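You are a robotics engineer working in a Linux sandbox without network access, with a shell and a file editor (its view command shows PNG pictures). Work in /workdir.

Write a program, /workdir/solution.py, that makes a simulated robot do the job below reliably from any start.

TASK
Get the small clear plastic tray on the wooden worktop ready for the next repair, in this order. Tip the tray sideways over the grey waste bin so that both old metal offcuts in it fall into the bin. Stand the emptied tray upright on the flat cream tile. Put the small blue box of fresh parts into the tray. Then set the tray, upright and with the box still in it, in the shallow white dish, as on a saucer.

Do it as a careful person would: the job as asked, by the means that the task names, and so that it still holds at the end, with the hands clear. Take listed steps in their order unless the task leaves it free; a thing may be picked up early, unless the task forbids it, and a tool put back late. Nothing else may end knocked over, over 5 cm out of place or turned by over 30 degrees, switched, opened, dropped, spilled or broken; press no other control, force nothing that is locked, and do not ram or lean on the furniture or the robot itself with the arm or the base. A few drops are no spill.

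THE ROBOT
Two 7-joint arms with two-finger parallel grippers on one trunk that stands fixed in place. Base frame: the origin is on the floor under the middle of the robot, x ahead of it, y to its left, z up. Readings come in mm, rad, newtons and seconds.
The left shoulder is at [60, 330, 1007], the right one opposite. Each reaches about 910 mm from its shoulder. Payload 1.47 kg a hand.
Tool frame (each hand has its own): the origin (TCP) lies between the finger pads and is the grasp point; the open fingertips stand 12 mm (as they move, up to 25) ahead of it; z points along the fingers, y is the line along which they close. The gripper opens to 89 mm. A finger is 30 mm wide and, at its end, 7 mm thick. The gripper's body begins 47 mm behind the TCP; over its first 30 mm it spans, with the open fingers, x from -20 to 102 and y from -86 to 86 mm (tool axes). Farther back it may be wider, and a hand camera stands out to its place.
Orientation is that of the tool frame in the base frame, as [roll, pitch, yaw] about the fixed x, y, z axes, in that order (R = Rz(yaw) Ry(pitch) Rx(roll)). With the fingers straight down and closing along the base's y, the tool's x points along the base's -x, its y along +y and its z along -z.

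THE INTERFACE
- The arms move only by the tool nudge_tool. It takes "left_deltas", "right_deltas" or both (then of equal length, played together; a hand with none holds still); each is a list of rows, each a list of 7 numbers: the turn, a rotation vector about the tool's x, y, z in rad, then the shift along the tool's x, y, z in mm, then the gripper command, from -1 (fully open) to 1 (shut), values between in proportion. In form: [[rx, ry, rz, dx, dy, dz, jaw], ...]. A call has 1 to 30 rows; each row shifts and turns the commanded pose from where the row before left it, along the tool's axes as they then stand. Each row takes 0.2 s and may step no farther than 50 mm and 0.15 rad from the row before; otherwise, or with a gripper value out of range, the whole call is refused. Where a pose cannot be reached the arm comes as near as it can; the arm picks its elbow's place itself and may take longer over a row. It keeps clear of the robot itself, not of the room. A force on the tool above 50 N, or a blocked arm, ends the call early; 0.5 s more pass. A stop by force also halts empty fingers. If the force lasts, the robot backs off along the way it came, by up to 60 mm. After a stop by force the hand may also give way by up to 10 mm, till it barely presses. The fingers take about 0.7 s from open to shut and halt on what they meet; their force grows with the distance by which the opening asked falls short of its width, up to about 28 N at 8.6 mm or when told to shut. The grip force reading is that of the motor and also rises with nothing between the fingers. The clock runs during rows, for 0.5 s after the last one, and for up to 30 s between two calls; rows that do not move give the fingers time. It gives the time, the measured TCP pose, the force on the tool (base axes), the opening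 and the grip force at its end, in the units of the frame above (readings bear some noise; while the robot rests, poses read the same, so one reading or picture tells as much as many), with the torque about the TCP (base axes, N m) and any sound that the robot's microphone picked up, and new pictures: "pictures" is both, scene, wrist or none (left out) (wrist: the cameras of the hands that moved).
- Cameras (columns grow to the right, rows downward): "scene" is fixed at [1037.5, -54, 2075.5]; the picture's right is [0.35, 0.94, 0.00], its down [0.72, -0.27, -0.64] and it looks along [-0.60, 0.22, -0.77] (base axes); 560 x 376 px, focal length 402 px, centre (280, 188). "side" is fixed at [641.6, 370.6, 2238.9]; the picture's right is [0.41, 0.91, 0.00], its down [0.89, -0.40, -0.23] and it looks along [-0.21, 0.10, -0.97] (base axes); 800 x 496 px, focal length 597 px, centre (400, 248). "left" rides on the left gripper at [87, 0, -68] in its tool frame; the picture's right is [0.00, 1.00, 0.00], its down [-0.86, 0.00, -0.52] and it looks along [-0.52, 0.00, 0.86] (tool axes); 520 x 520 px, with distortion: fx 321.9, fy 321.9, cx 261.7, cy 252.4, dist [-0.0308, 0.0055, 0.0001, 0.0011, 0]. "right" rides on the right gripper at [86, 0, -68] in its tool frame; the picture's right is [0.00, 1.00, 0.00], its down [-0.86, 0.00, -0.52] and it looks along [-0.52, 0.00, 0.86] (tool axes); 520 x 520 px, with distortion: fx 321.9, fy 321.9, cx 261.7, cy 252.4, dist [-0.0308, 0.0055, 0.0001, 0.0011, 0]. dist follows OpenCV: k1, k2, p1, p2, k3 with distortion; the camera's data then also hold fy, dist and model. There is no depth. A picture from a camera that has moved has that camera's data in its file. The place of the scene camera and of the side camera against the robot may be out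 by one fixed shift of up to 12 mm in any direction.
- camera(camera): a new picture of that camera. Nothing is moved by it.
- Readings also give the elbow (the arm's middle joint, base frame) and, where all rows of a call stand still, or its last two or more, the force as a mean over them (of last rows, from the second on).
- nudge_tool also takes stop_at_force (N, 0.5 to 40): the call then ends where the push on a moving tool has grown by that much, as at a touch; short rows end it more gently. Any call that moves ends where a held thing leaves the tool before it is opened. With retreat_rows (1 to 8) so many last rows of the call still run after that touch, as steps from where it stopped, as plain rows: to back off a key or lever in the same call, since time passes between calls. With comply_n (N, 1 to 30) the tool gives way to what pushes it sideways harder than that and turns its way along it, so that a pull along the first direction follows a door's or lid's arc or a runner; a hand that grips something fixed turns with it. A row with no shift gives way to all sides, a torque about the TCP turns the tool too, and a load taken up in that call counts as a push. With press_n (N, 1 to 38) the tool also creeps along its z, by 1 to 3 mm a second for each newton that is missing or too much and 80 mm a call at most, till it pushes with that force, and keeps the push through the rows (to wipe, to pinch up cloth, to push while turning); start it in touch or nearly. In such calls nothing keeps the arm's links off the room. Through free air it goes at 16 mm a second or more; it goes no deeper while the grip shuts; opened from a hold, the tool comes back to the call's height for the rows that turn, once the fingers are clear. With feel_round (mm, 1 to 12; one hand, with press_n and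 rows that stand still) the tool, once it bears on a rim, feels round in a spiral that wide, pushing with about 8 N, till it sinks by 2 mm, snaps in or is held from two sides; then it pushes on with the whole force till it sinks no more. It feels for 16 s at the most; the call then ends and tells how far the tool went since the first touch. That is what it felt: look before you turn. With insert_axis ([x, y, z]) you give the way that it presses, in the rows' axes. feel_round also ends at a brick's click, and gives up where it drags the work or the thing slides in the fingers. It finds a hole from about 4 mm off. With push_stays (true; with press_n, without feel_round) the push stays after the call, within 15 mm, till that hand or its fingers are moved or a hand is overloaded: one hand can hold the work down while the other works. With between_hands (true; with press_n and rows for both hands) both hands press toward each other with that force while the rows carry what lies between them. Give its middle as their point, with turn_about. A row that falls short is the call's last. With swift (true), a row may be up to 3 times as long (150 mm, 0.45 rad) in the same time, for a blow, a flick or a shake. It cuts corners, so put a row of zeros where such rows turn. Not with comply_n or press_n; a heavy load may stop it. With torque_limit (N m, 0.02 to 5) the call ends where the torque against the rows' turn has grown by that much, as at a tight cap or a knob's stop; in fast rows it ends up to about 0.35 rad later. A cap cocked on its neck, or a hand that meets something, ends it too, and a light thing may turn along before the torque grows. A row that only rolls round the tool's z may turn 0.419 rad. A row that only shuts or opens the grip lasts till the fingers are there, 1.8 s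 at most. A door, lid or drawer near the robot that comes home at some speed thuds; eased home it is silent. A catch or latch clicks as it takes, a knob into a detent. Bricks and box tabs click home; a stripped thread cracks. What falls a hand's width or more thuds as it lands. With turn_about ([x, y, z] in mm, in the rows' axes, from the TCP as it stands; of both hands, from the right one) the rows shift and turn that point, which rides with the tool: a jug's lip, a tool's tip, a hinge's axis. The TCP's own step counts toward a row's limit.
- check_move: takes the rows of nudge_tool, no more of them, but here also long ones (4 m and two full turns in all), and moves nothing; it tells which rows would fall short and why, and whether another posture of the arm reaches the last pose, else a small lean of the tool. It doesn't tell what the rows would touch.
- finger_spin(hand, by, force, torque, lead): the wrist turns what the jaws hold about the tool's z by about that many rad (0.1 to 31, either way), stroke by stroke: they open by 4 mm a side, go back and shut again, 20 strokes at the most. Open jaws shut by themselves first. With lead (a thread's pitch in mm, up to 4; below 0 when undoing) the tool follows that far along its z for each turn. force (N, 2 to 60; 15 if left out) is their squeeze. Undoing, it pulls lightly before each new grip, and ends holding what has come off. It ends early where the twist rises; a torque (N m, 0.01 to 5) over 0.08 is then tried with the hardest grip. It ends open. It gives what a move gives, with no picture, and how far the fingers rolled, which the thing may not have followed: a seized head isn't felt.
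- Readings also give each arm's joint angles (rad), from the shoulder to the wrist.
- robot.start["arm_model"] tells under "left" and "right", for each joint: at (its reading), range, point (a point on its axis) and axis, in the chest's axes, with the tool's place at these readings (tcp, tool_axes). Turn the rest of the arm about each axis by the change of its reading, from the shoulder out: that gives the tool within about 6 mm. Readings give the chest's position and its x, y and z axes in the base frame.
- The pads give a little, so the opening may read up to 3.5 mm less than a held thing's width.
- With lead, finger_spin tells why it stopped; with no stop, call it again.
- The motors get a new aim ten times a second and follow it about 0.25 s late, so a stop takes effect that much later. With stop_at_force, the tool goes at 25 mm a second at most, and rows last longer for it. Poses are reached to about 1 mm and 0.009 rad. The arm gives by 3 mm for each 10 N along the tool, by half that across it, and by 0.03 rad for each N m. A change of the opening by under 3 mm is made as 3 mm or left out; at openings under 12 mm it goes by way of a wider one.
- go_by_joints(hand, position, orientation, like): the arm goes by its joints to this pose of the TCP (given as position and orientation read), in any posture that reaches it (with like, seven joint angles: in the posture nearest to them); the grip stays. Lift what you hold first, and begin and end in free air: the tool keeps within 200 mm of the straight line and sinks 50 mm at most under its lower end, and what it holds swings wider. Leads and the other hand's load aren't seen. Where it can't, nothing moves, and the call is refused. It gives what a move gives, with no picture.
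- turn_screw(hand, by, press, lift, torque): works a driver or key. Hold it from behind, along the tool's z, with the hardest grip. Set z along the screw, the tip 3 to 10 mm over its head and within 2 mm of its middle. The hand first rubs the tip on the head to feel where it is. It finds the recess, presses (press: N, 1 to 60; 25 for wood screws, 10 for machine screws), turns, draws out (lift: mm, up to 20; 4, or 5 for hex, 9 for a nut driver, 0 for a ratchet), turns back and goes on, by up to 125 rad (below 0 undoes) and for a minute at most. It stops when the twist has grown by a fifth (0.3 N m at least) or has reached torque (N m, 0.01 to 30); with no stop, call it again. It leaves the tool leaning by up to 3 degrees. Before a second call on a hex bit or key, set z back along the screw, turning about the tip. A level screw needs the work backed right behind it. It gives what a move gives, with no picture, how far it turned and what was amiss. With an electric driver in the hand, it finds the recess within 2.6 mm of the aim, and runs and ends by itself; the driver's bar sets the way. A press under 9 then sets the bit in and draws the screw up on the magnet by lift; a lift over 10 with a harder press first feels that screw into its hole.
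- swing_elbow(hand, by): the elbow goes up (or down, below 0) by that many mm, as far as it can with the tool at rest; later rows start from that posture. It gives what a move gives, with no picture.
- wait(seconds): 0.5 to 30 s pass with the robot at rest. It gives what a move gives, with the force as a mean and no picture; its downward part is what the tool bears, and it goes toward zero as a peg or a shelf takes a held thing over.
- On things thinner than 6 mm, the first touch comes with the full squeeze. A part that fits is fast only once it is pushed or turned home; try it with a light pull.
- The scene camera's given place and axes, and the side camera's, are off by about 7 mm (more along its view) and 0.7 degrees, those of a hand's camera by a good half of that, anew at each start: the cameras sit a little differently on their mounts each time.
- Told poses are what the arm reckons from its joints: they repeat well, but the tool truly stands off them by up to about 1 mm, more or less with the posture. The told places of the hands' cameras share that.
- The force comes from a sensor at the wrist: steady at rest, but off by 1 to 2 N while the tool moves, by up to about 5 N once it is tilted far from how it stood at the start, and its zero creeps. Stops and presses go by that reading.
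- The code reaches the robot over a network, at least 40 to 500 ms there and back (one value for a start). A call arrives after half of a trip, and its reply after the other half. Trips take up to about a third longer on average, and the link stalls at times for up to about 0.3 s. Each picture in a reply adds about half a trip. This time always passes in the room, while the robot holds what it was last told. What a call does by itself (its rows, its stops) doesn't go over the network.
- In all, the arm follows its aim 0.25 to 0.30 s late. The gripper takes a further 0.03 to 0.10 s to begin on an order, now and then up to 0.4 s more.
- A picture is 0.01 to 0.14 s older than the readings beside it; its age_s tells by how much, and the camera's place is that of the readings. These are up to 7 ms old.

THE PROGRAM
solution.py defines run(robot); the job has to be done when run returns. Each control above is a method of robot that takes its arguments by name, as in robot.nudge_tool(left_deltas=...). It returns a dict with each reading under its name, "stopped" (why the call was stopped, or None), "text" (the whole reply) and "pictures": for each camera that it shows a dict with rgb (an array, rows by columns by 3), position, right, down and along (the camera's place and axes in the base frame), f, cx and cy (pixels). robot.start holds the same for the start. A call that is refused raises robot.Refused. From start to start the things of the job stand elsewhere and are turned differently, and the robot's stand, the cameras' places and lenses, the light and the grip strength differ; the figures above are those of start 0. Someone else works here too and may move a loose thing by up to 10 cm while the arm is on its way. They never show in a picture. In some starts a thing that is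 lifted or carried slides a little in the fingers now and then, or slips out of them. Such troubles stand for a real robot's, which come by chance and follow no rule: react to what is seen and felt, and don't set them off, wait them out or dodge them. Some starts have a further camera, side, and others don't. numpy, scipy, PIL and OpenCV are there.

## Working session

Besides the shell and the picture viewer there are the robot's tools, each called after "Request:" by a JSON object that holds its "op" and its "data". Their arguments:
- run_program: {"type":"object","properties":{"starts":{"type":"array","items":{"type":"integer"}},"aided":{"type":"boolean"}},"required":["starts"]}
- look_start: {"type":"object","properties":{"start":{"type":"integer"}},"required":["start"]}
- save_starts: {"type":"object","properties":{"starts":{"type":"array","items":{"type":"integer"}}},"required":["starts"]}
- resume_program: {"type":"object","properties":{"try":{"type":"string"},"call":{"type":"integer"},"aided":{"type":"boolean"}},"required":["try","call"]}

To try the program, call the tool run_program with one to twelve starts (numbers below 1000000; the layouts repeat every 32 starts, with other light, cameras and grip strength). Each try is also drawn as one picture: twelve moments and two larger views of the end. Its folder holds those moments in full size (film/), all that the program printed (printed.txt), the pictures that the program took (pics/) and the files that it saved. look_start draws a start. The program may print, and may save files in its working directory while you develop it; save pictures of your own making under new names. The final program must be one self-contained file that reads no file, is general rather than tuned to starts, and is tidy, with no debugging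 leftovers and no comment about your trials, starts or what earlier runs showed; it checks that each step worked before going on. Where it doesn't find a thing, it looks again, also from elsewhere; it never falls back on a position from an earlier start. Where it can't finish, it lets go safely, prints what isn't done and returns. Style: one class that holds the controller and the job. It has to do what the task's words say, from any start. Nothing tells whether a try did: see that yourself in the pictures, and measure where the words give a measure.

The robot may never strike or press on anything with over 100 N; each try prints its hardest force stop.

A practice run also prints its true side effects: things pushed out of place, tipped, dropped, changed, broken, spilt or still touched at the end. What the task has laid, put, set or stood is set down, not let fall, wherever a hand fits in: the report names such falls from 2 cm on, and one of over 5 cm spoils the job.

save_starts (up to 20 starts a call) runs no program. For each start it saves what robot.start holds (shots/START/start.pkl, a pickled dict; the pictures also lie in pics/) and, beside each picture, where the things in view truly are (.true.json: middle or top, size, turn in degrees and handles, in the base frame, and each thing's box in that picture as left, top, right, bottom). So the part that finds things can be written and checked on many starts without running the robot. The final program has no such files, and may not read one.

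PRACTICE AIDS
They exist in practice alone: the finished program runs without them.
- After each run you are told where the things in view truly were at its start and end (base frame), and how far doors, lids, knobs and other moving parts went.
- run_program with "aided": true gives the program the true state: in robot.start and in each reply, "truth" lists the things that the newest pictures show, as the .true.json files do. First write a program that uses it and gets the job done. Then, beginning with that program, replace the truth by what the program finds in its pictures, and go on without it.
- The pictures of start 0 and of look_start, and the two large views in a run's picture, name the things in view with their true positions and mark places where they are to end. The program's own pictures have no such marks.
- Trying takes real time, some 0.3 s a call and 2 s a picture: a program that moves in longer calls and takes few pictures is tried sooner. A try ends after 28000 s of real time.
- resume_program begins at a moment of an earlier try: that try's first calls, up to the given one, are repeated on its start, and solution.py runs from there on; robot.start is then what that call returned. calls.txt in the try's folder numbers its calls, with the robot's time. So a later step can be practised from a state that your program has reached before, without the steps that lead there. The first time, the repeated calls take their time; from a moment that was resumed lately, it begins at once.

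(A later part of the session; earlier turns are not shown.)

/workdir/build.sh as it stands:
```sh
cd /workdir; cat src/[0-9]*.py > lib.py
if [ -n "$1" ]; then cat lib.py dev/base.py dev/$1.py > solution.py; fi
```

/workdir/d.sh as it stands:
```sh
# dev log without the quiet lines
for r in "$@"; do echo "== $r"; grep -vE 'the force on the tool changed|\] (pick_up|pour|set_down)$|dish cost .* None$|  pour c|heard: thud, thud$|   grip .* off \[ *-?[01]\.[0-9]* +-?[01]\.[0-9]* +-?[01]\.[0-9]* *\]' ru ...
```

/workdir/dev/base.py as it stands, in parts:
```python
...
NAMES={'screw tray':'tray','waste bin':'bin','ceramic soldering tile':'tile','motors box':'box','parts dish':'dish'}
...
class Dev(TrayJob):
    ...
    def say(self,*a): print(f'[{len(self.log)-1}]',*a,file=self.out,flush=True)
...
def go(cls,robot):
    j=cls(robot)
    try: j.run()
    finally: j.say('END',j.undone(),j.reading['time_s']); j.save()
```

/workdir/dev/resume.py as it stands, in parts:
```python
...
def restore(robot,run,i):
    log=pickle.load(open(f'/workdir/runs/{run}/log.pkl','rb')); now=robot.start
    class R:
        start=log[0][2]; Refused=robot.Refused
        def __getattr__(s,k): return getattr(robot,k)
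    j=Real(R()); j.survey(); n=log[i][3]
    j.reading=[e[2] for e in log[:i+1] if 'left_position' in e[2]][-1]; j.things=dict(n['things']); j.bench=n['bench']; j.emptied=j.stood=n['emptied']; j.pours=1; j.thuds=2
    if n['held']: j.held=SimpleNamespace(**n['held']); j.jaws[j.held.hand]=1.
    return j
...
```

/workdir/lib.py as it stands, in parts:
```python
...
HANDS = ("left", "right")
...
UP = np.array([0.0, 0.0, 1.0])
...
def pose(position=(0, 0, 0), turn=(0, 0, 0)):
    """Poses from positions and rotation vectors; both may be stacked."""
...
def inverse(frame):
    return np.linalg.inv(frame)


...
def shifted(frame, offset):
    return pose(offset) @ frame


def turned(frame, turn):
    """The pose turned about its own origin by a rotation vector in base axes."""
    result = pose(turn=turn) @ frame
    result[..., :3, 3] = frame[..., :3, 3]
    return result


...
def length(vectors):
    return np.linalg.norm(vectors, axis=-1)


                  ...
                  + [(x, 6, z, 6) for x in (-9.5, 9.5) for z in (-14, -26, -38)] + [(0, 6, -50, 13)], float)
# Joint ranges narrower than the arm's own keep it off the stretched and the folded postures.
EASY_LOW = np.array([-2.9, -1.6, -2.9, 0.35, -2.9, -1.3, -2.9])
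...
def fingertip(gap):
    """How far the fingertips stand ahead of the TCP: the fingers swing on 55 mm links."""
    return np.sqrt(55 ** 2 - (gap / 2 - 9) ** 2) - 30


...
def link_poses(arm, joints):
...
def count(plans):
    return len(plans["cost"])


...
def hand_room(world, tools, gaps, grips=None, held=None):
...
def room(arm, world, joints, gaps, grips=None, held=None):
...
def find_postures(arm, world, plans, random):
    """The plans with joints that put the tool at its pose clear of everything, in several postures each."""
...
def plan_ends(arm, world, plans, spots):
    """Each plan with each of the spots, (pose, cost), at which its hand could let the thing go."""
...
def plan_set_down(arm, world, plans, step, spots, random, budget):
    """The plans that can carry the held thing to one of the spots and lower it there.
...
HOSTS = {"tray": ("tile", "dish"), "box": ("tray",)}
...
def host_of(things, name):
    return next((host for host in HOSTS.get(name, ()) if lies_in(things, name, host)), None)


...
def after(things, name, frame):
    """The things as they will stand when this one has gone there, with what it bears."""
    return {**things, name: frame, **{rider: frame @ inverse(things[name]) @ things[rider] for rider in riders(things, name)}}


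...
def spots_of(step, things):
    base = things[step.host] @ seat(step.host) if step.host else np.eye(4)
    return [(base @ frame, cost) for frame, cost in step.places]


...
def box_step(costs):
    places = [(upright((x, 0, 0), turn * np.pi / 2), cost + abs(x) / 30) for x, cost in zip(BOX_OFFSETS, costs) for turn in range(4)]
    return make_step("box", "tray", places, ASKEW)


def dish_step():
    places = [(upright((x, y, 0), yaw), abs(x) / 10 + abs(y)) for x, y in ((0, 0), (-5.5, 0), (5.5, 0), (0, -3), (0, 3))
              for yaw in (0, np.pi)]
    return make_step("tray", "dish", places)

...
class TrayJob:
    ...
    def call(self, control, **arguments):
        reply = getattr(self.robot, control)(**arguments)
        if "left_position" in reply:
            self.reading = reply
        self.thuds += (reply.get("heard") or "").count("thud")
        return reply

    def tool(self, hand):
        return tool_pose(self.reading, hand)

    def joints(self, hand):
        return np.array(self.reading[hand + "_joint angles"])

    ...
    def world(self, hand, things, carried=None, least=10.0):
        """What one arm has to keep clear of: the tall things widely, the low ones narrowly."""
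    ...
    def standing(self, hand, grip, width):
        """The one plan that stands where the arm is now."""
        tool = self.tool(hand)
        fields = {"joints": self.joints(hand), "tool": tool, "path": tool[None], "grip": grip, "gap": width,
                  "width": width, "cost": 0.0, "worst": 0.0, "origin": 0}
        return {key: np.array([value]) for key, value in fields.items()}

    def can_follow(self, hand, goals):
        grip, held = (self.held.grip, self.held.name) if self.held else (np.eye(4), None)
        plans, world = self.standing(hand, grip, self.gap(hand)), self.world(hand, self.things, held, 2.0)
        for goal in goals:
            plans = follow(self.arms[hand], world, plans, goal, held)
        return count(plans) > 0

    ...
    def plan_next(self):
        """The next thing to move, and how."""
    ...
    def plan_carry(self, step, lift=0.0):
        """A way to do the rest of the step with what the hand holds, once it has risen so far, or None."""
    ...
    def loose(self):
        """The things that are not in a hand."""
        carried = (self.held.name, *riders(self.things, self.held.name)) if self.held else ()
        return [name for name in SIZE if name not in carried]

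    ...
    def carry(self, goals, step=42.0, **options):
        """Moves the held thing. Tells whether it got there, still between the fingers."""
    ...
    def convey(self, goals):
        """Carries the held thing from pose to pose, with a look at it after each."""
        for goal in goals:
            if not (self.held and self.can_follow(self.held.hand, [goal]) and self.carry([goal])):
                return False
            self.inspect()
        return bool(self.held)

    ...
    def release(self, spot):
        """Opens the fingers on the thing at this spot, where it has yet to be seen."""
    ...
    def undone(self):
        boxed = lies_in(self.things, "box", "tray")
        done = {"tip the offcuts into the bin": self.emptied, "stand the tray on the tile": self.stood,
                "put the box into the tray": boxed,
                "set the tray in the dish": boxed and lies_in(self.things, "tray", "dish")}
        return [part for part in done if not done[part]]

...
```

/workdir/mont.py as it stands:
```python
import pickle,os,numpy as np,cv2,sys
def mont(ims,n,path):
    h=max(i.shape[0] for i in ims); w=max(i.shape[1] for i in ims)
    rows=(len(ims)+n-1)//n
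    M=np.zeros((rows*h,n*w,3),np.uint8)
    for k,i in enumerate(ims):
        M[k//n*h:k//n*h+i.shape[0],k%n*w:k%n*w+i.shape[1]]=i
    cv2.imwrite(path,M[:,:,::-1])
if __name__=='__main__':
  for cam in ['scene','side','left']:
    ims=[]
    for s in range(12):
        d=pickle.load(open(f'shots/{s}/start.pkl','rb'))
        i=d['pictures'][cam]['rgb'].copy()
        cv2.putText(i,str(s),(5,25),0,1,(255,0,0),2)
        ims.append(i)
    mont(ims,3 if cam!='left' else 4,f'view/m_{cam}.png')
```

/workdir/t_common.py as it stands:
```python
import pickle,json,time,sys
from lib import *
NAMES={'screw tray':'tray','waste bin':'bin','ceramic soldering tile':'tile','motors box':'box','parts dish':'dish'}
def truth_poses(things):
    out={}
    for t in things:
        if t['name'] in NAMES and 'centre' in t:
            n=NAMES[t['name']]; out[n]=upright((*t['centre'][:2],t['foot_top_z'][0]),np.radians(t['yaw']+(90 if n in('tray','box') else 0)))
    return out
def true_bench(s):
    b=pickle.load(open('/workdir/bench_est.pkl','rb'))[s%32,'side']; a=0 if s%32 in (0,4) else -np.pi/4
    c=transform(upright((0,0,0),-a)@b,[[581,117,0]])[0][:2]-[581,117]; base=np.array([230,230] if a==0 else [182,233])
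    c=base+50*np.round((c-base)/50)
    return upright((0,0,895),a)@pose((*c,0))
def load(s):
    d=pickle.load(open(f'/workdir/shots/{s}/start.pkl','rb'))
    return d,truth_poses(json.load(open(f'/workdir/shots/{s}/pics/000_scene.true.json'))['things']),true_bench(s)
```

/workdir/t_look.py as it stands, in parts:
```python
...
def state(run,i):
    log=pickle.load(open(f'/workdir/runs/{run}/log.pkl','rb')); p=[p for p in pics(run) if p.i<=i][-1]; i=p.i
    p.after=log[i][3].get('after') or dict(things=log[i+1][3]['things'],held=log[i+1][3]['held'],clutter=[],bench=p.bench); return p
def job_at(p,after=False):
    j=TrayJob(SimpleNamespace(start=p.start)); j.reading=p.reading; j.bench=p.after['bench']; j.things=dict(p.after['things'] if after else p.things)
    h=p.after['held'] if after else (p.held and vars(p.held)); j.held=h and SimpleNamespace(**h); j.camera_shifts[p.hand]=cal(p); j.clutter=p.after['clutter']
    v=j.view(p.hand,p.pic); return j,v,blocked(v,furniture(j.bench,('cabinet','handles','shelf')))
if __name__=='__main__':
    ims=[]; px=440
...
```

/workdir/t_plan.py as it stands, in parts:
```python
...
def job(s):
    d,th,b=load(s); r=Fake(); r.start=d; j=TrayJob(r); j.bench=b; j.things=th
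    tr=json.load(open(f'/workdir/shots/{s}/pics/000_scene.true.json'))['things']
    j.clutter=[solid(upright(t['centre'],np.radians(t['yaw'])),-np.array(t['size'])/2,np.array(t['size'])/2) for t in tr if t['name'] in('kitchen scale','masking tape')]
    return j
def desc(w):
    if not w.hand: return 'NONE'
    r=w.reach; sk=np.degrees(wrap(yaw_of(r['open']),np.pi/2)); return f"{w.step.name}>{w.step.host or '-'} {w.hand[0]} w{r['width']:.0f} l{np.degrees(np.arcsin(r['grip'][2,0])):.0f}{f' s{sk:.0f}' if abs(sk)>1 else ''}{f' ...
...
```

```bash
cd /workdir; export OMP_NUM_THREADS=1 OPENBLAS_NUM_THREADS=1; sh d.sh 022_51 022_57 022_58 022_59 022_60 022_61 022_62 022_64 022_65 022_66 022_67 022_68; python -c "import mujoco" 2>&1 | tail -1; grep -h "pour c" runs/022_start62/dev.txt runs/015_start21/dev.txt runs/018_start39/dev.txt runs/018_start40/dev.txt; python - <<'E'
import pickle,glob,re,numpy as np
l=pickle.load(open('runs/022_start62/log.pkl','rb'))
print([t for t in l[0][2]['truth'] if 'offcut' in t['name'] or 'bin' in t['name']])
z=[]
for f in glob.glob('runs/0[12]*/dev.txt'):
    m=re.findall(r'tray at \[ *(\S+) +(\S+) +(\S+?) *\]',open(f).read())
    if m: z.append([float(x) for x in m[-1]])
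z=np.array(z); print(len(z),np.percentile(z[:,2],[0,10,25,50,75,90,100]))
E
```

```text
== 022_51
[5] tray->tilerw60l30s | [25] SLID tray [-2.2 0.1 3.5] in thing [-0.1 -0. -4.1] t52.2 since grip 19.3 z1233 n7
[26] look slid tray [-0.5 -0.5 2.7] 0deg depth 11.6
[36] box->trayrw47l70s | [56] SLID box [-3. -0.7 2.3] in thing [-0.7 1.1 -3.6] t99.7 since grip 6.4 z991 n2
[57] look slid box [1.2 1.4 3.9] 4deg depth 14.8
[64] tray->dishrw3l40 | [83] SLID tray [-2.8 -0.7 2.3] in thing [ 0.7 0.7 -3.6] t146.8 since grip 7.3 z1056 n7
[84] look slid tray [ 0.3 -1.7 4.7] 5deg depth 8.4
[84] NO CARRY
[96] tray->dishrw3l40 | [107] look ERR tray [0.8 1.9 7. ] 1; ERR box [3.8 1.8 7. ] -0
[109] look ERR tray [1.6 1.6 7.2] 1; ERR box [4.3 1.7 7.1] -0; slid tray [-0.2 -0.3 0.7] 3deg depth 12.4
[111] look ERR tray [1.6 1.6 8.4] 1; ERR box [ 3.9 -0.4 8.2] 1
[111] NO CARRY
[113] look ERR tray [1.5 1.7 7. ] 1; ERR box [3.6 0. 6.7] 1
[115] look ERR tray [1.1 2.7 6.5] 1; ERR box [3.7 1.5 7.5] 1
[117] look ERR tray [1. 2.7 6.2] 1; ERR box [3.6 1.6 6.2] 0
[126] tray->dishrw3l40 | [138] look slid tray [-0. -0.1 2.2] 2deg depth 10.4
[142] NO CARRY
[155] tray->dishrw3l40 | [185] END [] 296.6
== 022_57
[5] tray->tilerw60l50s | [20] look slid tray [-1.9 -0.4 0.7] 5deg depth 14.7
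[23] SLID tray [3.3 0.5 3.7] in thing [ 4.9 -0.4 0.6] t42.6 since grip 11.5 z1299 n22
[25] look slid tray [-4.3 -0.1 1.2] 0deg depth 13.4
[38] look ERR tray [-5.5 -3.6 0. ] 0
[38] box->trayrw47l30s | [41] look ERR tray [-7.1 -3.1 0. ] 0
[51] look ERR tray [-5.7 -3.3 0. ] 0
[53] look ERR tray [-6. -3.3 0. ] 0
[62] tray->dishrw3l40 | [82] look slid tray [0. 1.5 1.9] 2deg depth 10.8
[95] END [] 151.6
== 022_58
[4] tray->tilerw60l40s | [21] SLID tray [-3.1 1.2 8. ] in thing [ 2.7 -1.2 -8.2] t40.2 since grip 11.5 z1292 n22
[23] look slid tray [-3.7 -0.7 6.8] 5deg depth 9.6
[25] look slid tray [-3. 0.4 -0.3] 4deg depth 9.6
[36] box->trayrw47l40s-11 | [48] grip box gap 47.5 off [-0. 2.6 0.8] 2 bias [ 0.2 -1. -4.1] 0 depth 16.2
[63] tray->dishrw60l30s | [91] END [] 143.8
== 022_59
[4] tray->tilerw60l30s | [39] box->trayrw47l40s | [65] tray->dishrw3l40 | [94] END [] 137.0
== 022_60
[5] look +dish; ERR dish [-5.2 -4.2 0. ] -0; +tile; +tray; ERR tray [-3.5 -6.1 0. ] 0; +box; ERR box [-4.4 -5.7 0. ] 1
[5] tray->tilelw60l60s | [14] look ERR dish [-5.1 -3.2 0. ] -0
[26] SLID tray [-4.6 -0.2 0.9] in thing [-1.5 0.2 -4.4] t49.4 since grip 6.2 z1228 n9
[27] look slid tray [-1.2 -0.4 2.7] 3deg depth 12.7
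[28] SLID tray [1. 3.2 3.1] in thing [ 3.2 -3.2 -0.6] t55.1 since grip 11.9 z1256 n22
[29] SLID tray [-0.5 -2.9 -2.8] in thing [-2.7 2.9 0.8] t59.1 since grip 15.9 z1226 n17
[34] look slid tray [-1.1 -0.6 -0.5] 4deg depth 11.5
[45] box->trayrw47l40s | [75] tray->dishrw3l40 | [90] look slid tray [ 0.3 -1.6 2.3] 1deg depth 9.8
[107] END [] 171.3
== 022_61
[5] tray->tilerw3l40 | [22] SLID tray [ 1.8 -2.5 -3.1] in thing [-2.5 -0.6 3.5] t44.7 since grip 12.2 z1279 n22
[23] SLID tray [-2.2 2.2 2.9] in thing [ 2.2 0.2 -3.6] t49.0 since grip 16.5 z1245 n17
[26] look slid tray [-0. 0.9 1.5] 3deg depth 10.6
[43] box->trayrw47l40s | [68] tray->dishrw60l60s | [97] END [] 166.9
== 022_62
[6] tray->tilerw3l40 | [16] grip tray gap 2.8 off [ 2.9 -0.4 0. ] 0 bias [ 0. -0. -0.1] 0 depth 12.5
[37] box->trayrw47l50s | [66] tray->dishrw60l40s | [97] END [] 173.5
== 022_64
[6] dish cost 30.0 dish->None l w 3 l 40 s 0 c 5.8
[6] dish->Nonelw3l40 | [30] tray->tilelw60l40s | [47] nudge l n25 t81.9 heard: thud, thud, thud
[53] look slid tray [-1.4 0. 2.7] 3deg depth 12.9
[63] box->traylw47l40s | [77] look slid box [-0.7 0.2 2.3] 2deg depth 13.8
[87] tray->dishlw60l60s | [98] grip tray gap 60.1 off [ 0.6 2. -0.4] 0 bias [-0. -0. -0.8] 0 depth 16.4
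[117] END [] 186.8
== 022_65
[6] dish cost 30.0 dish->None r w 3 l 40 s 0 c 5.2
[6] dish->Nonerw3l40 | [32] tray->tilerw3l50 | [64] box->trayrw47l40s | [89] tray->dishrw60l40s | [120] END [] 207.0
== 022_66
[5] tray->Nonerw60l50s | [30] tray->tilerw60l60s | [63] box->trayrw47l40s | [89] tray->dishrw3l40 | [106] look slid tray [ 0.1 -0.2 0.4] 2deg depth 11.5
[119] END [] 206.9
== 022_67
[6] tray->tilerw60l30s | [24] SLID tray [ 4.7 -0.2 -3.3] in thing [2.3 0.2 5.2] t51.0 since grip 12.6 z1310 n22
[26] look slid tray [-1.6 0. -4.4] 2deg depth 19.8
[30] look slid tray [-0.3 -1.1 2. ] 1deg depth 17.3
[32] look slid tray [-1.2 -0.1 1.4] 2deg depth 16.0
[39] box->trayrw47l20s | [64] tray->dishrw3l40 | [98] END [] 166.9
== 022_68
[6] tray->Nonelw3l50 | [38] tray->tilelw60l50s | [50] look slid tray [-2.2 0.1 2.8] 4deg depth 12.8
[57] look slid tray [ 0.3 -0.2 -0.4] 2deg depth 13.4
[69] box->traylw47l20s | [96] tray->dishlw60l40s | [130] END [] 238.3
[16]   pour c6.7 tray at [-14.  19.  97.] down in tray [ 0.74 -0.2   0.64] tool z [0.93 0.02 0.36]
[17]   pour c2.0 tray at [-22.  -3.  77.] down in tray [-0.68  0.34  0.64] tool z [0.93 0.36 0.01]
[45]   pour c3.5 tray at [  8. -16. 146.] down in tray [ 0.46 -0.61  0.64] tool z [-0.18  0.93  0.32]
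[17]   pour c3.8 tray at [-33.  -7. 131.] down in tray [0.46 0.61 0.64] tool z [0.9  0.42 0.06]
[{'name': 'waste bin', 'centre': [513.0, -21.0, 1030.0], 'size': [240.0, 240.0, 270.0], 'yaw': 168.0, 'tilt': 0, 'foot_top_z': [895.0, 1165.0]}, {'name': 'metal offcut', 'centre': [747.0, -99.0, 900.0], 'size': [18.0, 3.0, 3.0], 'yaw': 16.0, 'tilt': 0, 'foot_top_z': [899.0, 902.0]}]
84 [ 48.    69.9   89.25 115.   148.25 154.   181.  ]
```

View /workdir/runs/022_start62/film.png

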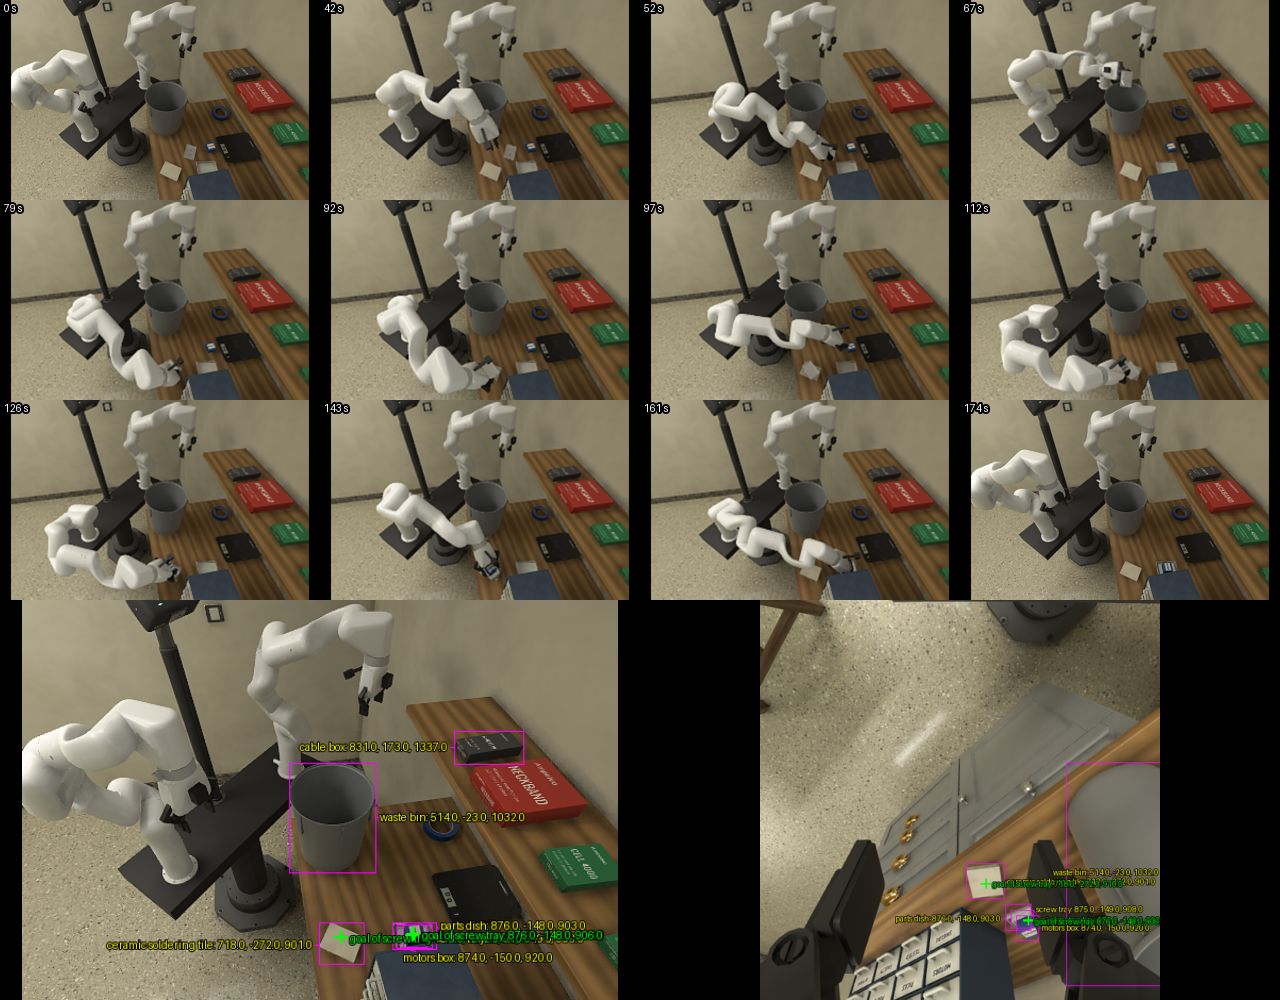

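```bash
cd /workdir; ls runs/022_start62/ runs/022_start62/film; python - <<'E'
import pickle,glob,re,numpy as np
for r in ('022_start62','015_start21','018_start39','018_start40','022_start60','022_start61'):
    l=pickle.load(open(f'runs/{r}/log.pkl','rb')); print(r); last=None
    for i,e in enumerate(l):
        t=[(t['centre'],t.get('tilt')) for t in e[2].get('truth',[]) if 'offcut' in t['name'] and t['centre'][2]<915 or 'waste' in t['name']]
        if t!=last and i>18 and len(t)>1: print('  ',i,t); last=t
E
```

```text
runs/022_start62/:
calls.txt
dev.txt
film
film.png
log.pkl
pics
printed.txt
solution.py

runs/022_start62/film:
00_0s.png
01_42s.png
02_52s.png
03_67s.png
04_79s.png
05_92s.png
06_97s.png
07_112s.png
08_126s.png
09_143s.png
10_161s.png
11_174s.png
022_start62
   23 [([514.0, -23.0, 1032.0], 1), ([499.0, 31.0, 896.0], 1), ([568.0, -84.0, 901.0], 90)]
   25 [([514.0, -23.0, 1032.0], 1), ([499.0, 31.0, 896.0], 1)]
015_start21
   23 [([517.0, 118.0, 1032.0], 1), ([500.0, 133.0, 896.0], 1), ([504.0, 124.0, 903.0], 90)]
   25 [([517.0, 119.0, 1032.0], 1), ([500.0, 133.0, 896.0], 1), ([504.0, 124.0, 903.0], 90)]
   26 [([517.0, 118.0, 1032.0], 1), ([500.0, 133.0, 896.0], 1), ([504.0, 124.0, 903.0], 90)]
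   27 [([517.0, 118.0, 1032.0], 1), ([504.0, 124.0, 903.0], 90)]
   83 [([517.0, 118.0, 1032.0], 1), ([504.0, 123.0, 903.0], 90)]
018_start39
   39 [([515.0, 12.0, 1030.0], 0), ([607.0, -173.0, 900.0], 0), ([636.0, -168.0, 900.0], 0)]
   44 [([515.0, 12.0, 1030.0], 0), ([607.0, -173.0, 901.0], 0), ([637.0, -169.0, 901.0], 0)]
   52 [([514.0, 15.0, 1032.0], 1), ([541.0, -23.0, 896.0], 1), ([545.0, -25.0, 903.0], 91)]
018_start40
   24 [([526.0, 25.0, 1032.0], 1), ([481.0, 23.0, 896.0], 1), ([495.0, 53.0, 903.0], 1)]
   28 [([526.0, 25.0, 1032.0], 1), ([495.0, 53.0, 903.0], 1)]
022_start60
   19 [([590.0, 188.0, 1030.0], 0), ([665.0, -31.0, 900.0], 0), ([636.0, -25.0, 900.0], 0)]
   20 [([590.0, 188.0, 1030.0], 0), ([665.0, -32.0, 901.0], 0), ([636.0, -26.0, 901.0], 0)]
   28 [([590.0, 188.0, 1030.0], 0), ([557.0, 112.0, 900.0], 90), ([650.0, 178.0, 900.0], 90)]
022_start61
   22 [([513.0, 8.0, 1030.0], 0), ([497.0, 62.0, 900.0], 180), ([502.0, 60.0, 900.0], 90)]
```

```bash
cd /workdir; export OMP_NUM_THREADS=1 OPENBLAS_NUM_THREADS=1; sed -n '/^\[64\]/,$p' runs/022_start51/dev.txt | cut -c1-170; python t_look.py 022_51:80:tray 022_51:84:tray 022_51:105:tray 022_51:107:tray
```

```text
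[64] dish cost -0.1 None
[64] PLAN tray->dish r w 3 l 40 s -0 c 4.9 0s
[64] pick_up
[78]   grip tray gap 2.8 off [-0.4 -0.2 -0.4] 0 bias [ 0.1  0.1 -0.4] 0 depth 12.9
[80] set_down
[83]   SLID tray [-2.8 -0.7  2.3] in thing [ 0.7  0.7 -3.6] t146.8 since grip 7.3 z1056 n7
[84]   look slid tray [ 0.3 -1.7  4.7] 5deg depth 8.4
[84] NO CARRY
[84] set_down
[92]   nudge r n14 t161.3 p[711.2, -70.6, 932.9] gap 2.8 gf 24.9 F[0.8, -0.2, 0.8] stopped in row 14 (right hand): the force on the tool changed by as much as was asked; 
[96] dish cost 0.1 None
[96] PLAN tray->dish r w 3 l 40 s -0 c 5.1 0s
[96] pick_up
[105]   grip tray gap 2.8 off [ 0.2  0.1 -0.5] -0 bias [ 0.1  0.  -0.5] 0 depth 13.0
[107]   look ERR tray [0.8 1.9 7. ] 1; ERR box [3.8 1.8 7. ] -0
[107] set_down
[109]   look ERR tray [1.6 1.6 7.2] 1; ERR box [4.3 1.7 7.1] -0; slid tray [-0.2 -0.3  0.7] 3deg depth 12.4
[111]   look ERR tray [1.6 1.6 8.4] 1; ERR box [ 3.9 -0.4  8.2] 1
[111] NO CARRY
[111] set_down
[113]   look ERR tray [1.5 1.7 7. ] 1; ERR box [3.6 0.  6.7] 1
[115]   look ERR tray [1.1 2.7 6.5] 1; ERR box [3.7 1.5 7.5] 1
[117]   look ERR tray [1.  2.7 6.2] 1; ERR box [3.6 1.6 6.2] 0
[122]   nudge r n14 t204.2 p[710.9, -70.9, 935.8] gap 2.8 gf 25.4 F[0.6, 0.2, 0.5] stopped in row 11 (right hand): the force on the tool changed by as much as was asked; 
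[126] dish cost 0.8 None
[126] PLAN tray->dish r w 3 l 40 s -0 c 5.8 0s
[126] pick_up
[136]   grip tray gap 2.8 off [0.5 0.4 0. ] -0 bias [ 0.2 -0.  -0.5] 0 depth 12.5
[138]   look slid tray [-0.  -0.1  2.2] 2deg depth 10.4
[138] set_down
[142] NO CARRY
[142] set_down
[151]   nudge r n13 t245.4 p[713.1, -81.4, 930.9] gap 2.8 gf 25.5 F[0.5, 0.1, 0.6] stopped in row 13 (right hand): the force on the tool changed by as much as was asked; 
[155] dish cost 0.4 None
[155] PLAN tray->dish r w 3 l 40 s -0 c 5.4 0s
[155] pick_up
[166]   grip tray gap 2.8 off [ 0.8  0.  -0.4] 0 bias [ 0.3  0.1 -0.8] 1 depth 12.9
[168] set_down
[178]   nudge r n14 t285.4 p[858.1, -97.6, 936.8] gap 2.8 gf 24.7 F[0.4, 0.1, 0.7] stopped in row 13 (right hand): the force on the tool changed by as much as was asked; 
[185] END [] 296.6
```

View /workdir/view/m.png

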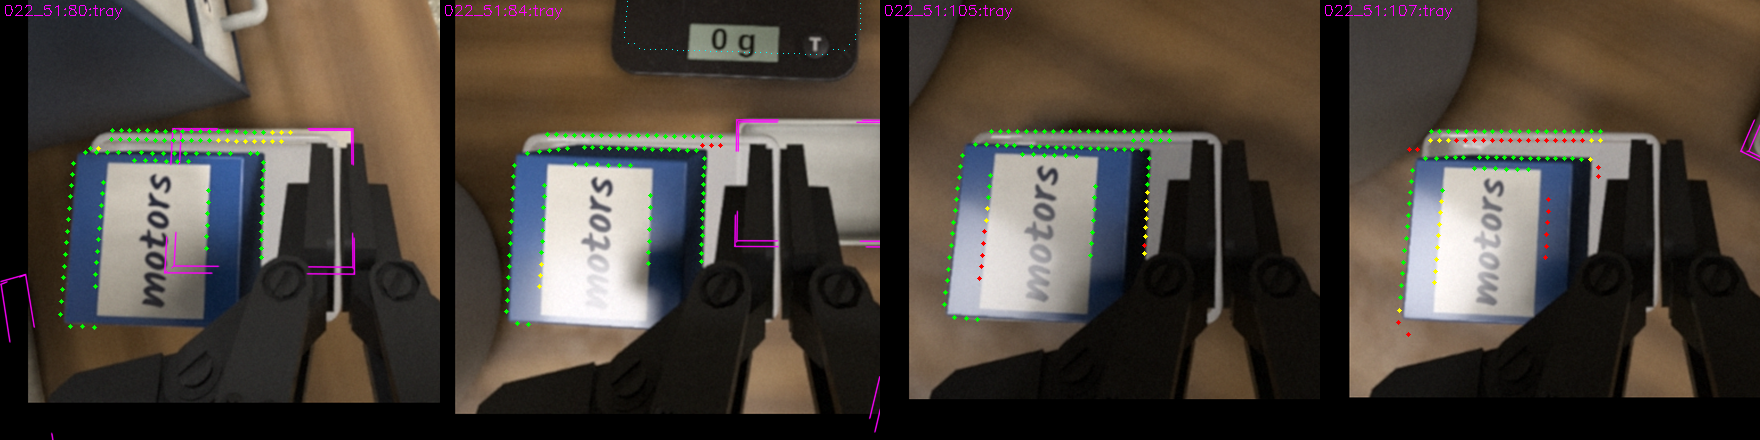

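```bash
cd /workdir; export OMP_NUM_THREADS=1 OPENBLAS_NUM_THREADS=1; cat dev/resume.py; cat > t_carry.py <<'E'
# t_carry.py RUN:CALL:kind  why does plan_carry fail?
from t_look import *
import lib
def at(run,i):
    log=pickle.load(open(f'/workdir/runs/{run}/log.pkl','rb')); p=state(run,i); j,_,_=job_at(p,True)
    k=max(k for k in range(i+1) if 'left_position' in log[k][2]); j.reading=log[k][2]; s=log[i+1][3]
    j.things=dict(s['things']); j.held=s['held'] and SimpleNamespace(**s['held']); j.emptied=s['emptied']
    if not j.clutter:
        j.clutter=next((log[k][3]['after']['clutter'] for k in range(i,0,-1) if log[k][3].get('after')),[])
    for h in HANDS: j.arms[h].camera=shifted(j.arms[h].camera,j.camera_shifts.get(h,np.zeros(3)))
    return j,log
if __name__=='__main__':
  for a in sys.argv[1:]:
    r,i,kind=a.split(':'); j,log=at(r.replace('_','_start'),int(i)); h=j.held; arm=j.arms[h.hand]
    step=dish_step() if kind=='dish' else box_step([0,0,0])
    print(a,'tool',j.tool(h.hand)[:3,3].round(),'joints',j.joints(h.hand).round(2))
    for least in (10,4,1):
        w=j.world(h.hand,j.things,h.name,least); pl=j.standing(h.hand,h.grip,h.width)
        print('  least',least,'room now',room(arm,w,pl['joints'],pl['gap'],pl['grip'],h.name).round(1),end=' ')
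        e=plan_ends(arm,w,pl,spots_of(step,j.things)); print('ends',count(e),(e['end'][:,2,3]-(e['place']@e['grip'])[:,2,3]).round(),end=' ')
        if count(e):
            print('held room at end',hand_room(w,e['end'],e['gap'],e['grip'],h.name).round(),end=' ')
            f=find_postures(arm,w,{**e,'tool':e['end']},j.random); print('postures',count(f),end=' ')
        print('plans',count(plan_set_down(arm,w,pl,step,spots_of(step,j.things),j.random,800)))
E
python t_carry.py 022_51:84:dish 022_51:111:dish 022_51:142:dish 021_52:55:box; grep -l "NO CARRY" runs/01[5-9]*/dev.txt runs/02*/dev.txt
```

```text
# resumes the job's state from an earlier try's log
def restore(robot,run,i):
    log=pickle.load(open(f'/workdir/runs/{run}/log.pkl','rb')); now=robot.start
    class R:
        start=log[0][2]; Refused=robot.Refused
        def __getattr__(s,k): return getattr(robot,k)
    j=Real(R()); j.survey(); n=log[i][3]
    j.reading=[e[2] for e in log[:i+1] if 'left_position' in e[2]][-1]; j.things=dict(n['things']); j.bench=n['bench']; j.emptied=j.stood=n['emptied']; j.pours=1; j.thuds=2
    if n['held']: j.held=SimpleNamespace(**n['held']); j.jaws[j.held.hand]=1.
    return j
def show(j,tag):
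    r=j.log[-1][2]; h=j.hand
    print(tag,r.get(h+'_position'),r.get(h+'_finger_gap'),r.get(h+'_ft_force'),(r.get('stopped') or '')[:30],[(t['name'][-4:],t['centre'],t['tilt'],t['yaw']) for t in r.get('truth',[]) if t['name'] in NAMES and 'tilt' in t and t['name'][-3:]!='bin' and t['name'][-4:]!='dish'])
022_51:84:dish tool [ 805.  -57. 1056.] joints [-0.    0.84  0.55  0.93 -0.06  0.84 -0.53]
  least 10 room now [109.7] ends 0 [] plans 0
  least 4 room now [109.7] ends 0 [] plans 0
  least 1 room now [109.7] ends 0 [] plans 0
022_51:111:dish tool [ 804.  -60. 1042.] joints [ 0.13  0.77  0.26  1.02  0.24  0.78 -0.67]
  least 10 room now [98.7] ends 1 [0.] held room at end [24.] postures 45 plans 0
  least 4 room now [98.7] ends 1 [0.] held room at end [24.] postures 50 plans 0
  least 1 room now [98.7] ends 1 [0.] held room at end [24.] postures 47 plans 0
022_51:142:dish tool [823. -54. 986.] joints [ 0.11  0.9   0.32  0.97  0.17  0.7  -0.68]
  least 10 room now [97.8] ends 1 [0.] held room at end [24.] postures 45 plans 0
  least 4 room now [97.8] ends 1 [0.] held room at end [24.] postures 50 plans 0
  least 1 room now [97.8] ends 1 [0.] held room at end [24.] postures 47 plans 0
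021_52:55:box tool [840. -42. 999.] joints [ 0.06  1.32  0.71  0.33  0.26  1.03 -1.23]
  least 10 room now [60.6] ends 6 [0. 0. 0. 0. 0. 0.] held room at end [21. 21. 21. 21. 21. 21.] postures 265 plans 3
  least 4 room now [60.6] ends 6 [0. 0. 0. 0. 0. 0.] held room at end [21. 21. 21. 21. 21. 21.] postures 275 plans 0
  least 1 room now [60.6] ends 6 [0. 0. 0. 0. 0. 0.] held room at end [21. 21. 21. 21. 21. 21.] postures 266 plans 0
runs/018_start32/dev.txt
runs/021_start52/dev.txt
runs/022_start51/dev.txt
```

```bash
cd /workdir; export OMP_NUM_THREADS=1 OPENBLAS_NUM_THREADS=1; python - <<'E'
from t_carry import *
j,log=at('022_start51',142); arm=j.arms['right']; print(log[0][2]['arm_model']['right']['range'])
for q4 in (-.1,0,.1,.2,.35,.5,.7,.9,1.1,1.3):
    out=[]
    for q6 in (0,.7,1.4):
        T=link_poses(arm,np.array([[0,.8,.3,q4,0,q6,0]]))[0,6]@arm.tool; out.append(length(T[:3,3]-247*T[:3,2]-arm.points[0]).round())
    print(q4,out)
print(arm.points.round())
for i in (164,166,168,170,172,174,176,178):
    print(i,log[i][2].get('right_joint angles'))
import glob
# least elbow angle in each run
m=[]
for f in sorted(glob.glob('runs/02[12]*/log.pkl')):
    l=pickle.load(open(f,'rb')); m.append((f[5:16],min(min(e[2][h+'_joint angles'][3] for h in HANDS) for e in l if 'left_position' in e[2])))
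print([(a[-2:],b) for a,b in m])
E
```

```text
[[-3.05433, 3.05433], [-2.02458, 2.05949], [-3.05433, 3.05433], [-0.05236, 3.15905], [-3.05433, 3.05433], [-1.65806, 3.10669], [-3.05433, 3.05433]]
-0.1 [np.float64(633.0), np.float64(680.0), np.float64(704.0)]
0 [np.float64(643.0), np.float64(689.0), np.float64(711.0)]
0.1 [np.float64(652.0), np.float64(697.0), np.float64(717.0)]
0.2 [np.float64(660.0), np.float64(704.0), np.float64(722.0)]
0.35 [np.float64(668.0), np.float64(710.0), np.float64(725.0)]
0.5 [np.float64(672.0), np.float64(712.0), np.float64(724.0)]
0.7 [np.float64(672.0), np.float64(709.0), np.float64(716.0)]
0.9 [np.float64(665.0), np.float64(699.0), np.float64(702.0)]
1.1 [np.float64(652.0), np.float64(682.0), np.float64(681.0)]
1.3 [np.float64(633.0), np.float64(659.0), np.float64(654.0)]
[[  60. -330. 1007.]
 [  60. -330. 1007.]
 [  60. -330. 1300.]
 [ 113. -330. 1300.]
 [  35. -330. 1643.]
 [  35. -330. 1643.]
 [ -41. -330. 1740.]]
164 [0.112, 0.593, 0.15, 1.517, 0.742, 0.78, -1.492]
166 None
168 None
170 None
172 None
174 None
176 [0.195, 1.08, 0.005, 0.628, 0.504, 0.892, -0.841]
178 [0.201, 1.086, 0.016, 0.717, 0.513, 0.81, -0.871]
[('32', 1.021), ('46', 0.801), ('47', 0.709), ('48', 0.716), ('49', 0.829), ('50', 0.691), ('51', 0.693), ('52', 0.328), ('53', 0.433), ('54', 0.459), ('55', 0.625), ('56', 1.121), ('51', 0.529), ('57', 0.67), ('58', 0.62), ('59', 1.07), ('60', 0.572), ('61', 0.778), ('62', 0.569), ('64', 0.932), ('65', 0.712), ('66', 0.599), ('67', 0.813), ('68', 0.681)]
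```

```bash
cd /workdir; cat t_plan.py
```

```text
from t_common import *
class Fake: pass
def job(s):
    d,th,b=load(s); r=Fake(); r.start=d; j=TrayJob(r); j.bench=b; j.things=th
    tr=json.load(open(f'/workdir/shots/{s}/pics/000_scene.true.json'))['things']
    j.clutter=[solid(upright(t['centre'],np.radians(t['yaw'])),-np.array(t['size'])/2,np.array(t['size'])/2) for t in tr if t['name'] in('kitchen scale','masking tape')]
    return j
def desc(w):
    if not w.hand: return 'NONE'
    r=w.reach; sk=np.degrees(wrap(yaw_of(r['open']),np.pi/2)); return f"{w.step.name}>{w.step.host or '-'} {w.hand[0]} w{r['width']:.0f} l{np.degrees(np.arcsin(r['grip'][2,0])):.0f}{f' s{sk:.0f}' if abs(sk)>1 else ''}{f' b{abs((r["grip"]@pose((-15*np.clip(np.arcsin(r["grip"][2,0])/.5,-1,1),0,fingertip(60)-5)))[0,3]):.0f}' if r['width']==60 and not w.step.pour else ''} c{w.cost:.1f}"
if __name__=='__main__':
  for s in [int(a) for a in sys.argv[1:]] or range(31):
    j=job(s); t=time.time(); line=f'{s:2d} '
    for _ in range(8):
        if not j.undone(): break
        w=j.plan_next(); line+=desc(w)+' | '
        if not w.hand: continue
        j.things=after(j.things,w.step.name,spots_of(w.step,j.things)[w.costs.argmin()][0]); j.shifted.append(None if w.step.host else w.step.name)
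        j.emptied|=w.step.pour; j.stood|=w.step.host=='tile'
    print(line,f'{time.time()-t:.0f}s',flush=True)
```

```bash
cd /workdir; export OMP_NUM_THREADS=1 OPENBLAS_NUM_THREADS=1; cat > t_robust.py <<'E'
# do plans survive a slide in the fingers?
from t_plan import *
from multiprocessing import Pool
def one(s):
    j=job(s); j.random=np.random.default_rng(int(sys.argv[1]) if len(sys.argv)>1 else 0); line=f'{s:2d} '; bad=n=shifts=0; start=j.reading
    for _ in range(8):
        if not j.undone(): break
        w=j.plan_next(); line+=desc(w)
        if not w.hand: continue
        r=w.reach; T=r['path'][0]; j.reading={**start,w.hand+'_position':T[:3,3],w.hand+'_orientation':Rotation.from_matrix(T[:3,:3]).as_euler('xyz'),w.hand+'_joint angles':r['gripping']}
        e=j.emptied; j.emptied=True
        for a in (-.09,.09):
            tip=pose((0,0,fingertip(r['width'])-5)); g=shifted(r['grip']@tip@pose(turn=(0,a,0))@inverse(tip),3*UP)
            j.held=SimpleNamespace(hand=w.hand,name=w.step.name,grip=g,width=r['width']); ok=j.plan_carry(w.step,1.5*w.step.lift) is not None
            line+='' if ok else ' X'+'-+'[a>0]; bad+=not ok; n+=1
        j.held=None; j.reading=start; j.emptied=e; line+=' | '; shifts+=not w.step.host
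        j.things=after(j.things,w.step.name,spots_of(w.step,j.things)[w.costs.argmin()][0]); j.shifted.append(None if w.step.host else w.step.name)
        j.emptied|=w.step.pour; j.stood|=w.step.host=='tile'
    return line,bad,n,shifts,line.count('w3 ')
if __name__=='__main__':
    R=Pool(2).map(one,range(31),1)
    print(*[r[0] for r in R if r[1] or r[3]],sep='\n'); print('bad, n, shifts, pinches',np.sum([r[1:] for r in R],0))
E
time python t_robust.py
```

```text
 0 tray>tile l w60 l50 c4.4 | box>tray l w47 l50 c0.9 | tray>dish l w3 l40 c7.4 X- | 
 1 dish>- r w3 l40 c7.6 | tray>tile r w3 l50 c9.4 | box>tray r w47 l40 c1.0 | tray>dish r w60 l60 b0 c5.1 | 
 2 tray>- r w60 l50 s11 b7 c6.6 | tray>tile r w60 l40 c3.4 | box>tray r w47 l40 c1.1 | tray>dish r w3 l40 c5.0 | 
 4 tray>- l w3 l40 c8.0 | tray>tile l w60 l50 c4.1 | box>tray l w47 l20 c2.0 | tray>dish l w60 l60 b0 c4.5 | 
 6 dish>- r w3 l40 c5.9 | tray>tile r w60 l40 c3.0 | box>tray r w47 l40 c0.8 | tray>dish r w60 l50 b0 c3.9 | 
 7 dish>- r w3 l50 c5.9 | tray>tile r w60 l30 c7.7 | box>tray r w47 l40 c0.9 | tray>dish r w60 l50 b0 c3.5 | 
15 tray>tile r w3 l60 c7.9 | box>- l w47 l50 c3.9 | box>tray r w47 l40 s11 c2.6 | tray>dish r w3 l40 c5.1 | 
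16 dish>- r w3 l40 s-11 c7.8 | tray>tile r w60 l60 c2.9 | box>tray r w47 l50 c1.3 | tray>dish r w60 l50 b0 c4.1 | 
23 tray>tile r w60 l40 c3.2 | box>tray r w47 l50 c1.0 | tray>dish r w3 l40 c4.8 X- | 
25 tray>tile r w60 l40 c3.0 | box>tray r w47 l20 c0.6 | tray>dish r w3 l40 c6.4 X- | 
30 tray>- r w60 l50 s-11 b0 c7.9 | tray>tile r w60 l30 c3.1 | box>tray r w47 l50 c1.2 | tray>dish r w60 l50 b0 c3.8 | 
bad, n, shifts, pinches [  3 202   8  27]
real	5m27.046s
user	9m45.463s
sys	0m0.911s
```

```bash
cd /workdir; grep -H -A3 "LOST" runs/0*/dev.txt | cut -c6-190 | sed -E 's/ p\[.*F\[[^]]*\]//' | grep -E "LOST|look|PLAN" | head -60; ls runs | cut -c1-3 | uniq -c | tr '\n' ' '
```

```text
012_start2/dev.txt:[21] LOST tray
012_start2/dev.txt-[24] PLAN tray->tile r w60 l 60 s  0 c 6.3 3s
012_start6/dev.txt:[52] LOST tray
015_start21/dev.txt:[25] LOST tray
015_start21/dev.txt-[32]   look found tray [804.9, -116.2, 899.0] y-48; ERR tray [ 238.9 -249.2   -2. ] 29
015_start21/dev.txt:[47] LOST tray
015_start21/dev.txt-[50]   look JUMP dish [808.7, -111.0, 895.0] y-22 -> [675.5, -66.2, 895.0] y13
015_start21/dev.txt-[54]   look found tray [688.6, -191.5, 907.0] y98; ERR tray [ 122.6 -324.5    6. ] -5
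015_start21/dev.txt:[118] LOST tray
015_start21/dev.txt-[120]   look FORGOT dish
015_start21/dev.txt-[122]   look found dish [683.3, -87.0, 895.0] y-10
015_start27/dev.txt:[85] LOST tray
015_start27/dev.txt-[88]   look found tray [726.9, -130.9, 895.0] y-45; found box [722.7, -124.8, 899.0] y-45
015_start27/dev.txt-[88] PLAN tray->dish r w 3 l 40 s  0 c 5.5 1s
015_start27/dev.txt:[180] LOST tray
015_start27/dev.txt-[184]   look found tray [696.1, -96.9, 895.0] y-40; found box [684.6, -84.3, 895.0] y-40
015_start27/dev.txt-[184] PLAN tray->tile r w60 l 10 s  0 c 0.9 2s
016_start18/dev.txt:[77] LOST tray
016_start2/dev.txt:[86] LOST tray
016_start2/dev.txt-[89]   look found tray [796.8, -323.3, 907.0] y-116; found box [801.2, -313.8, 911.0] y-116
016_start2/dev.txt-[89] PLAN tray->dish r w 3 l 40 s  0 c 4.9 0s
017_start18/dev.txt:[54] LOST box
017_start18/dev.txt-[57]   look found box [700.8, -113.0, 895.0] y-28
017_start18/dev.txt-[57] PLAN box->tray r w47 l 40 s  0 c 0.9 2s
021_start55/dev.txt:[74] LOST tray
021_start55/dev.txt-[81]   look found tray [763.1, -168.1, 907.0] y56; found box [762.5, -174.0, 911.0] y57
021_start55/dev.txt-[81] PLAN tray->dish r w 3 l 40 s -0 c 7.0 1s
      1 003       1 004       1 005       1 006       1 007       1 008       2 009       1 010       1 011       6 012      10 013       6 014      10 015       8 016       8 017      12 018       1 019       1 020      12 021      12 022 
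```

```bash
cd /workdir; cat > dev/sab.py <<'E'

class Sab(Real):
    """Lets each thing go once at a wrong place, to test the recovery."""
    todo={'tile':(0,42),'tray':(0,12),'dish':(0,14)}
    def set_down(self,step,plan):
        held=self.held; rnd=np.random.default_rng(int(self.robot.start['pictures']['left']['rgb'].sum())+len(self.todo))
        if step.host not in self.todo: return super().set_down(step,plan)
        if not self.convey(plan['path'][-4:-2]) or step.host not in self.things: return
        spot=spots_of(step,self.things)[plan['spot']][0]; H=self.things[step.host]
        for _ in range(30):
            off=H[:3,:3]@(np.array([*self.todo[step.host],0])*rnd.choice([-1,1])+rnd.normal(0,3,3)*(1,1,0))
            bad=turned(shifted(spot,off),rnd.normal(0,.12)*UP)@held.grip
            if self.can_follow(held.hand,[shifted(bad,42*UP),shifted(bad,18*UP)]): break
        else: return super().set_down(step,plan)
        self.todo={k:v for k,v in self.todo.items() if k!=step.host}
        self.say('SABOTAGE',step.host,off.round()); self.carry([shifted(bad,42*UP)]); self.carry([shifted(bad,(2 if step.host=='tile' else 14)*UP)],3,stop_at_force=3)
        if self.held: self.release(spot)
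    def look(self,hand,overview=False):
        v=super().look(hand,overview)
        t={NAMES[t['name']]:t['tilt'] for t in self.log[-1][2].get('truth',[]) if t['name'] in NAMES and t.get('tilt',0)>3 and NAMES[t['name']] in self.loose()}
        if t: self.say('  true tilt',t,'hosts',{n:host_of(self.things,n) for n in HOSTS if n in self.things},sorted(self.unchecked))
        return v
def run(robot): go(Sab,robot)
E
sh build.sh; cat lib.py dev/base.py dev/real.py dev/sab.py > solution.py
```

```text
(no output)
```

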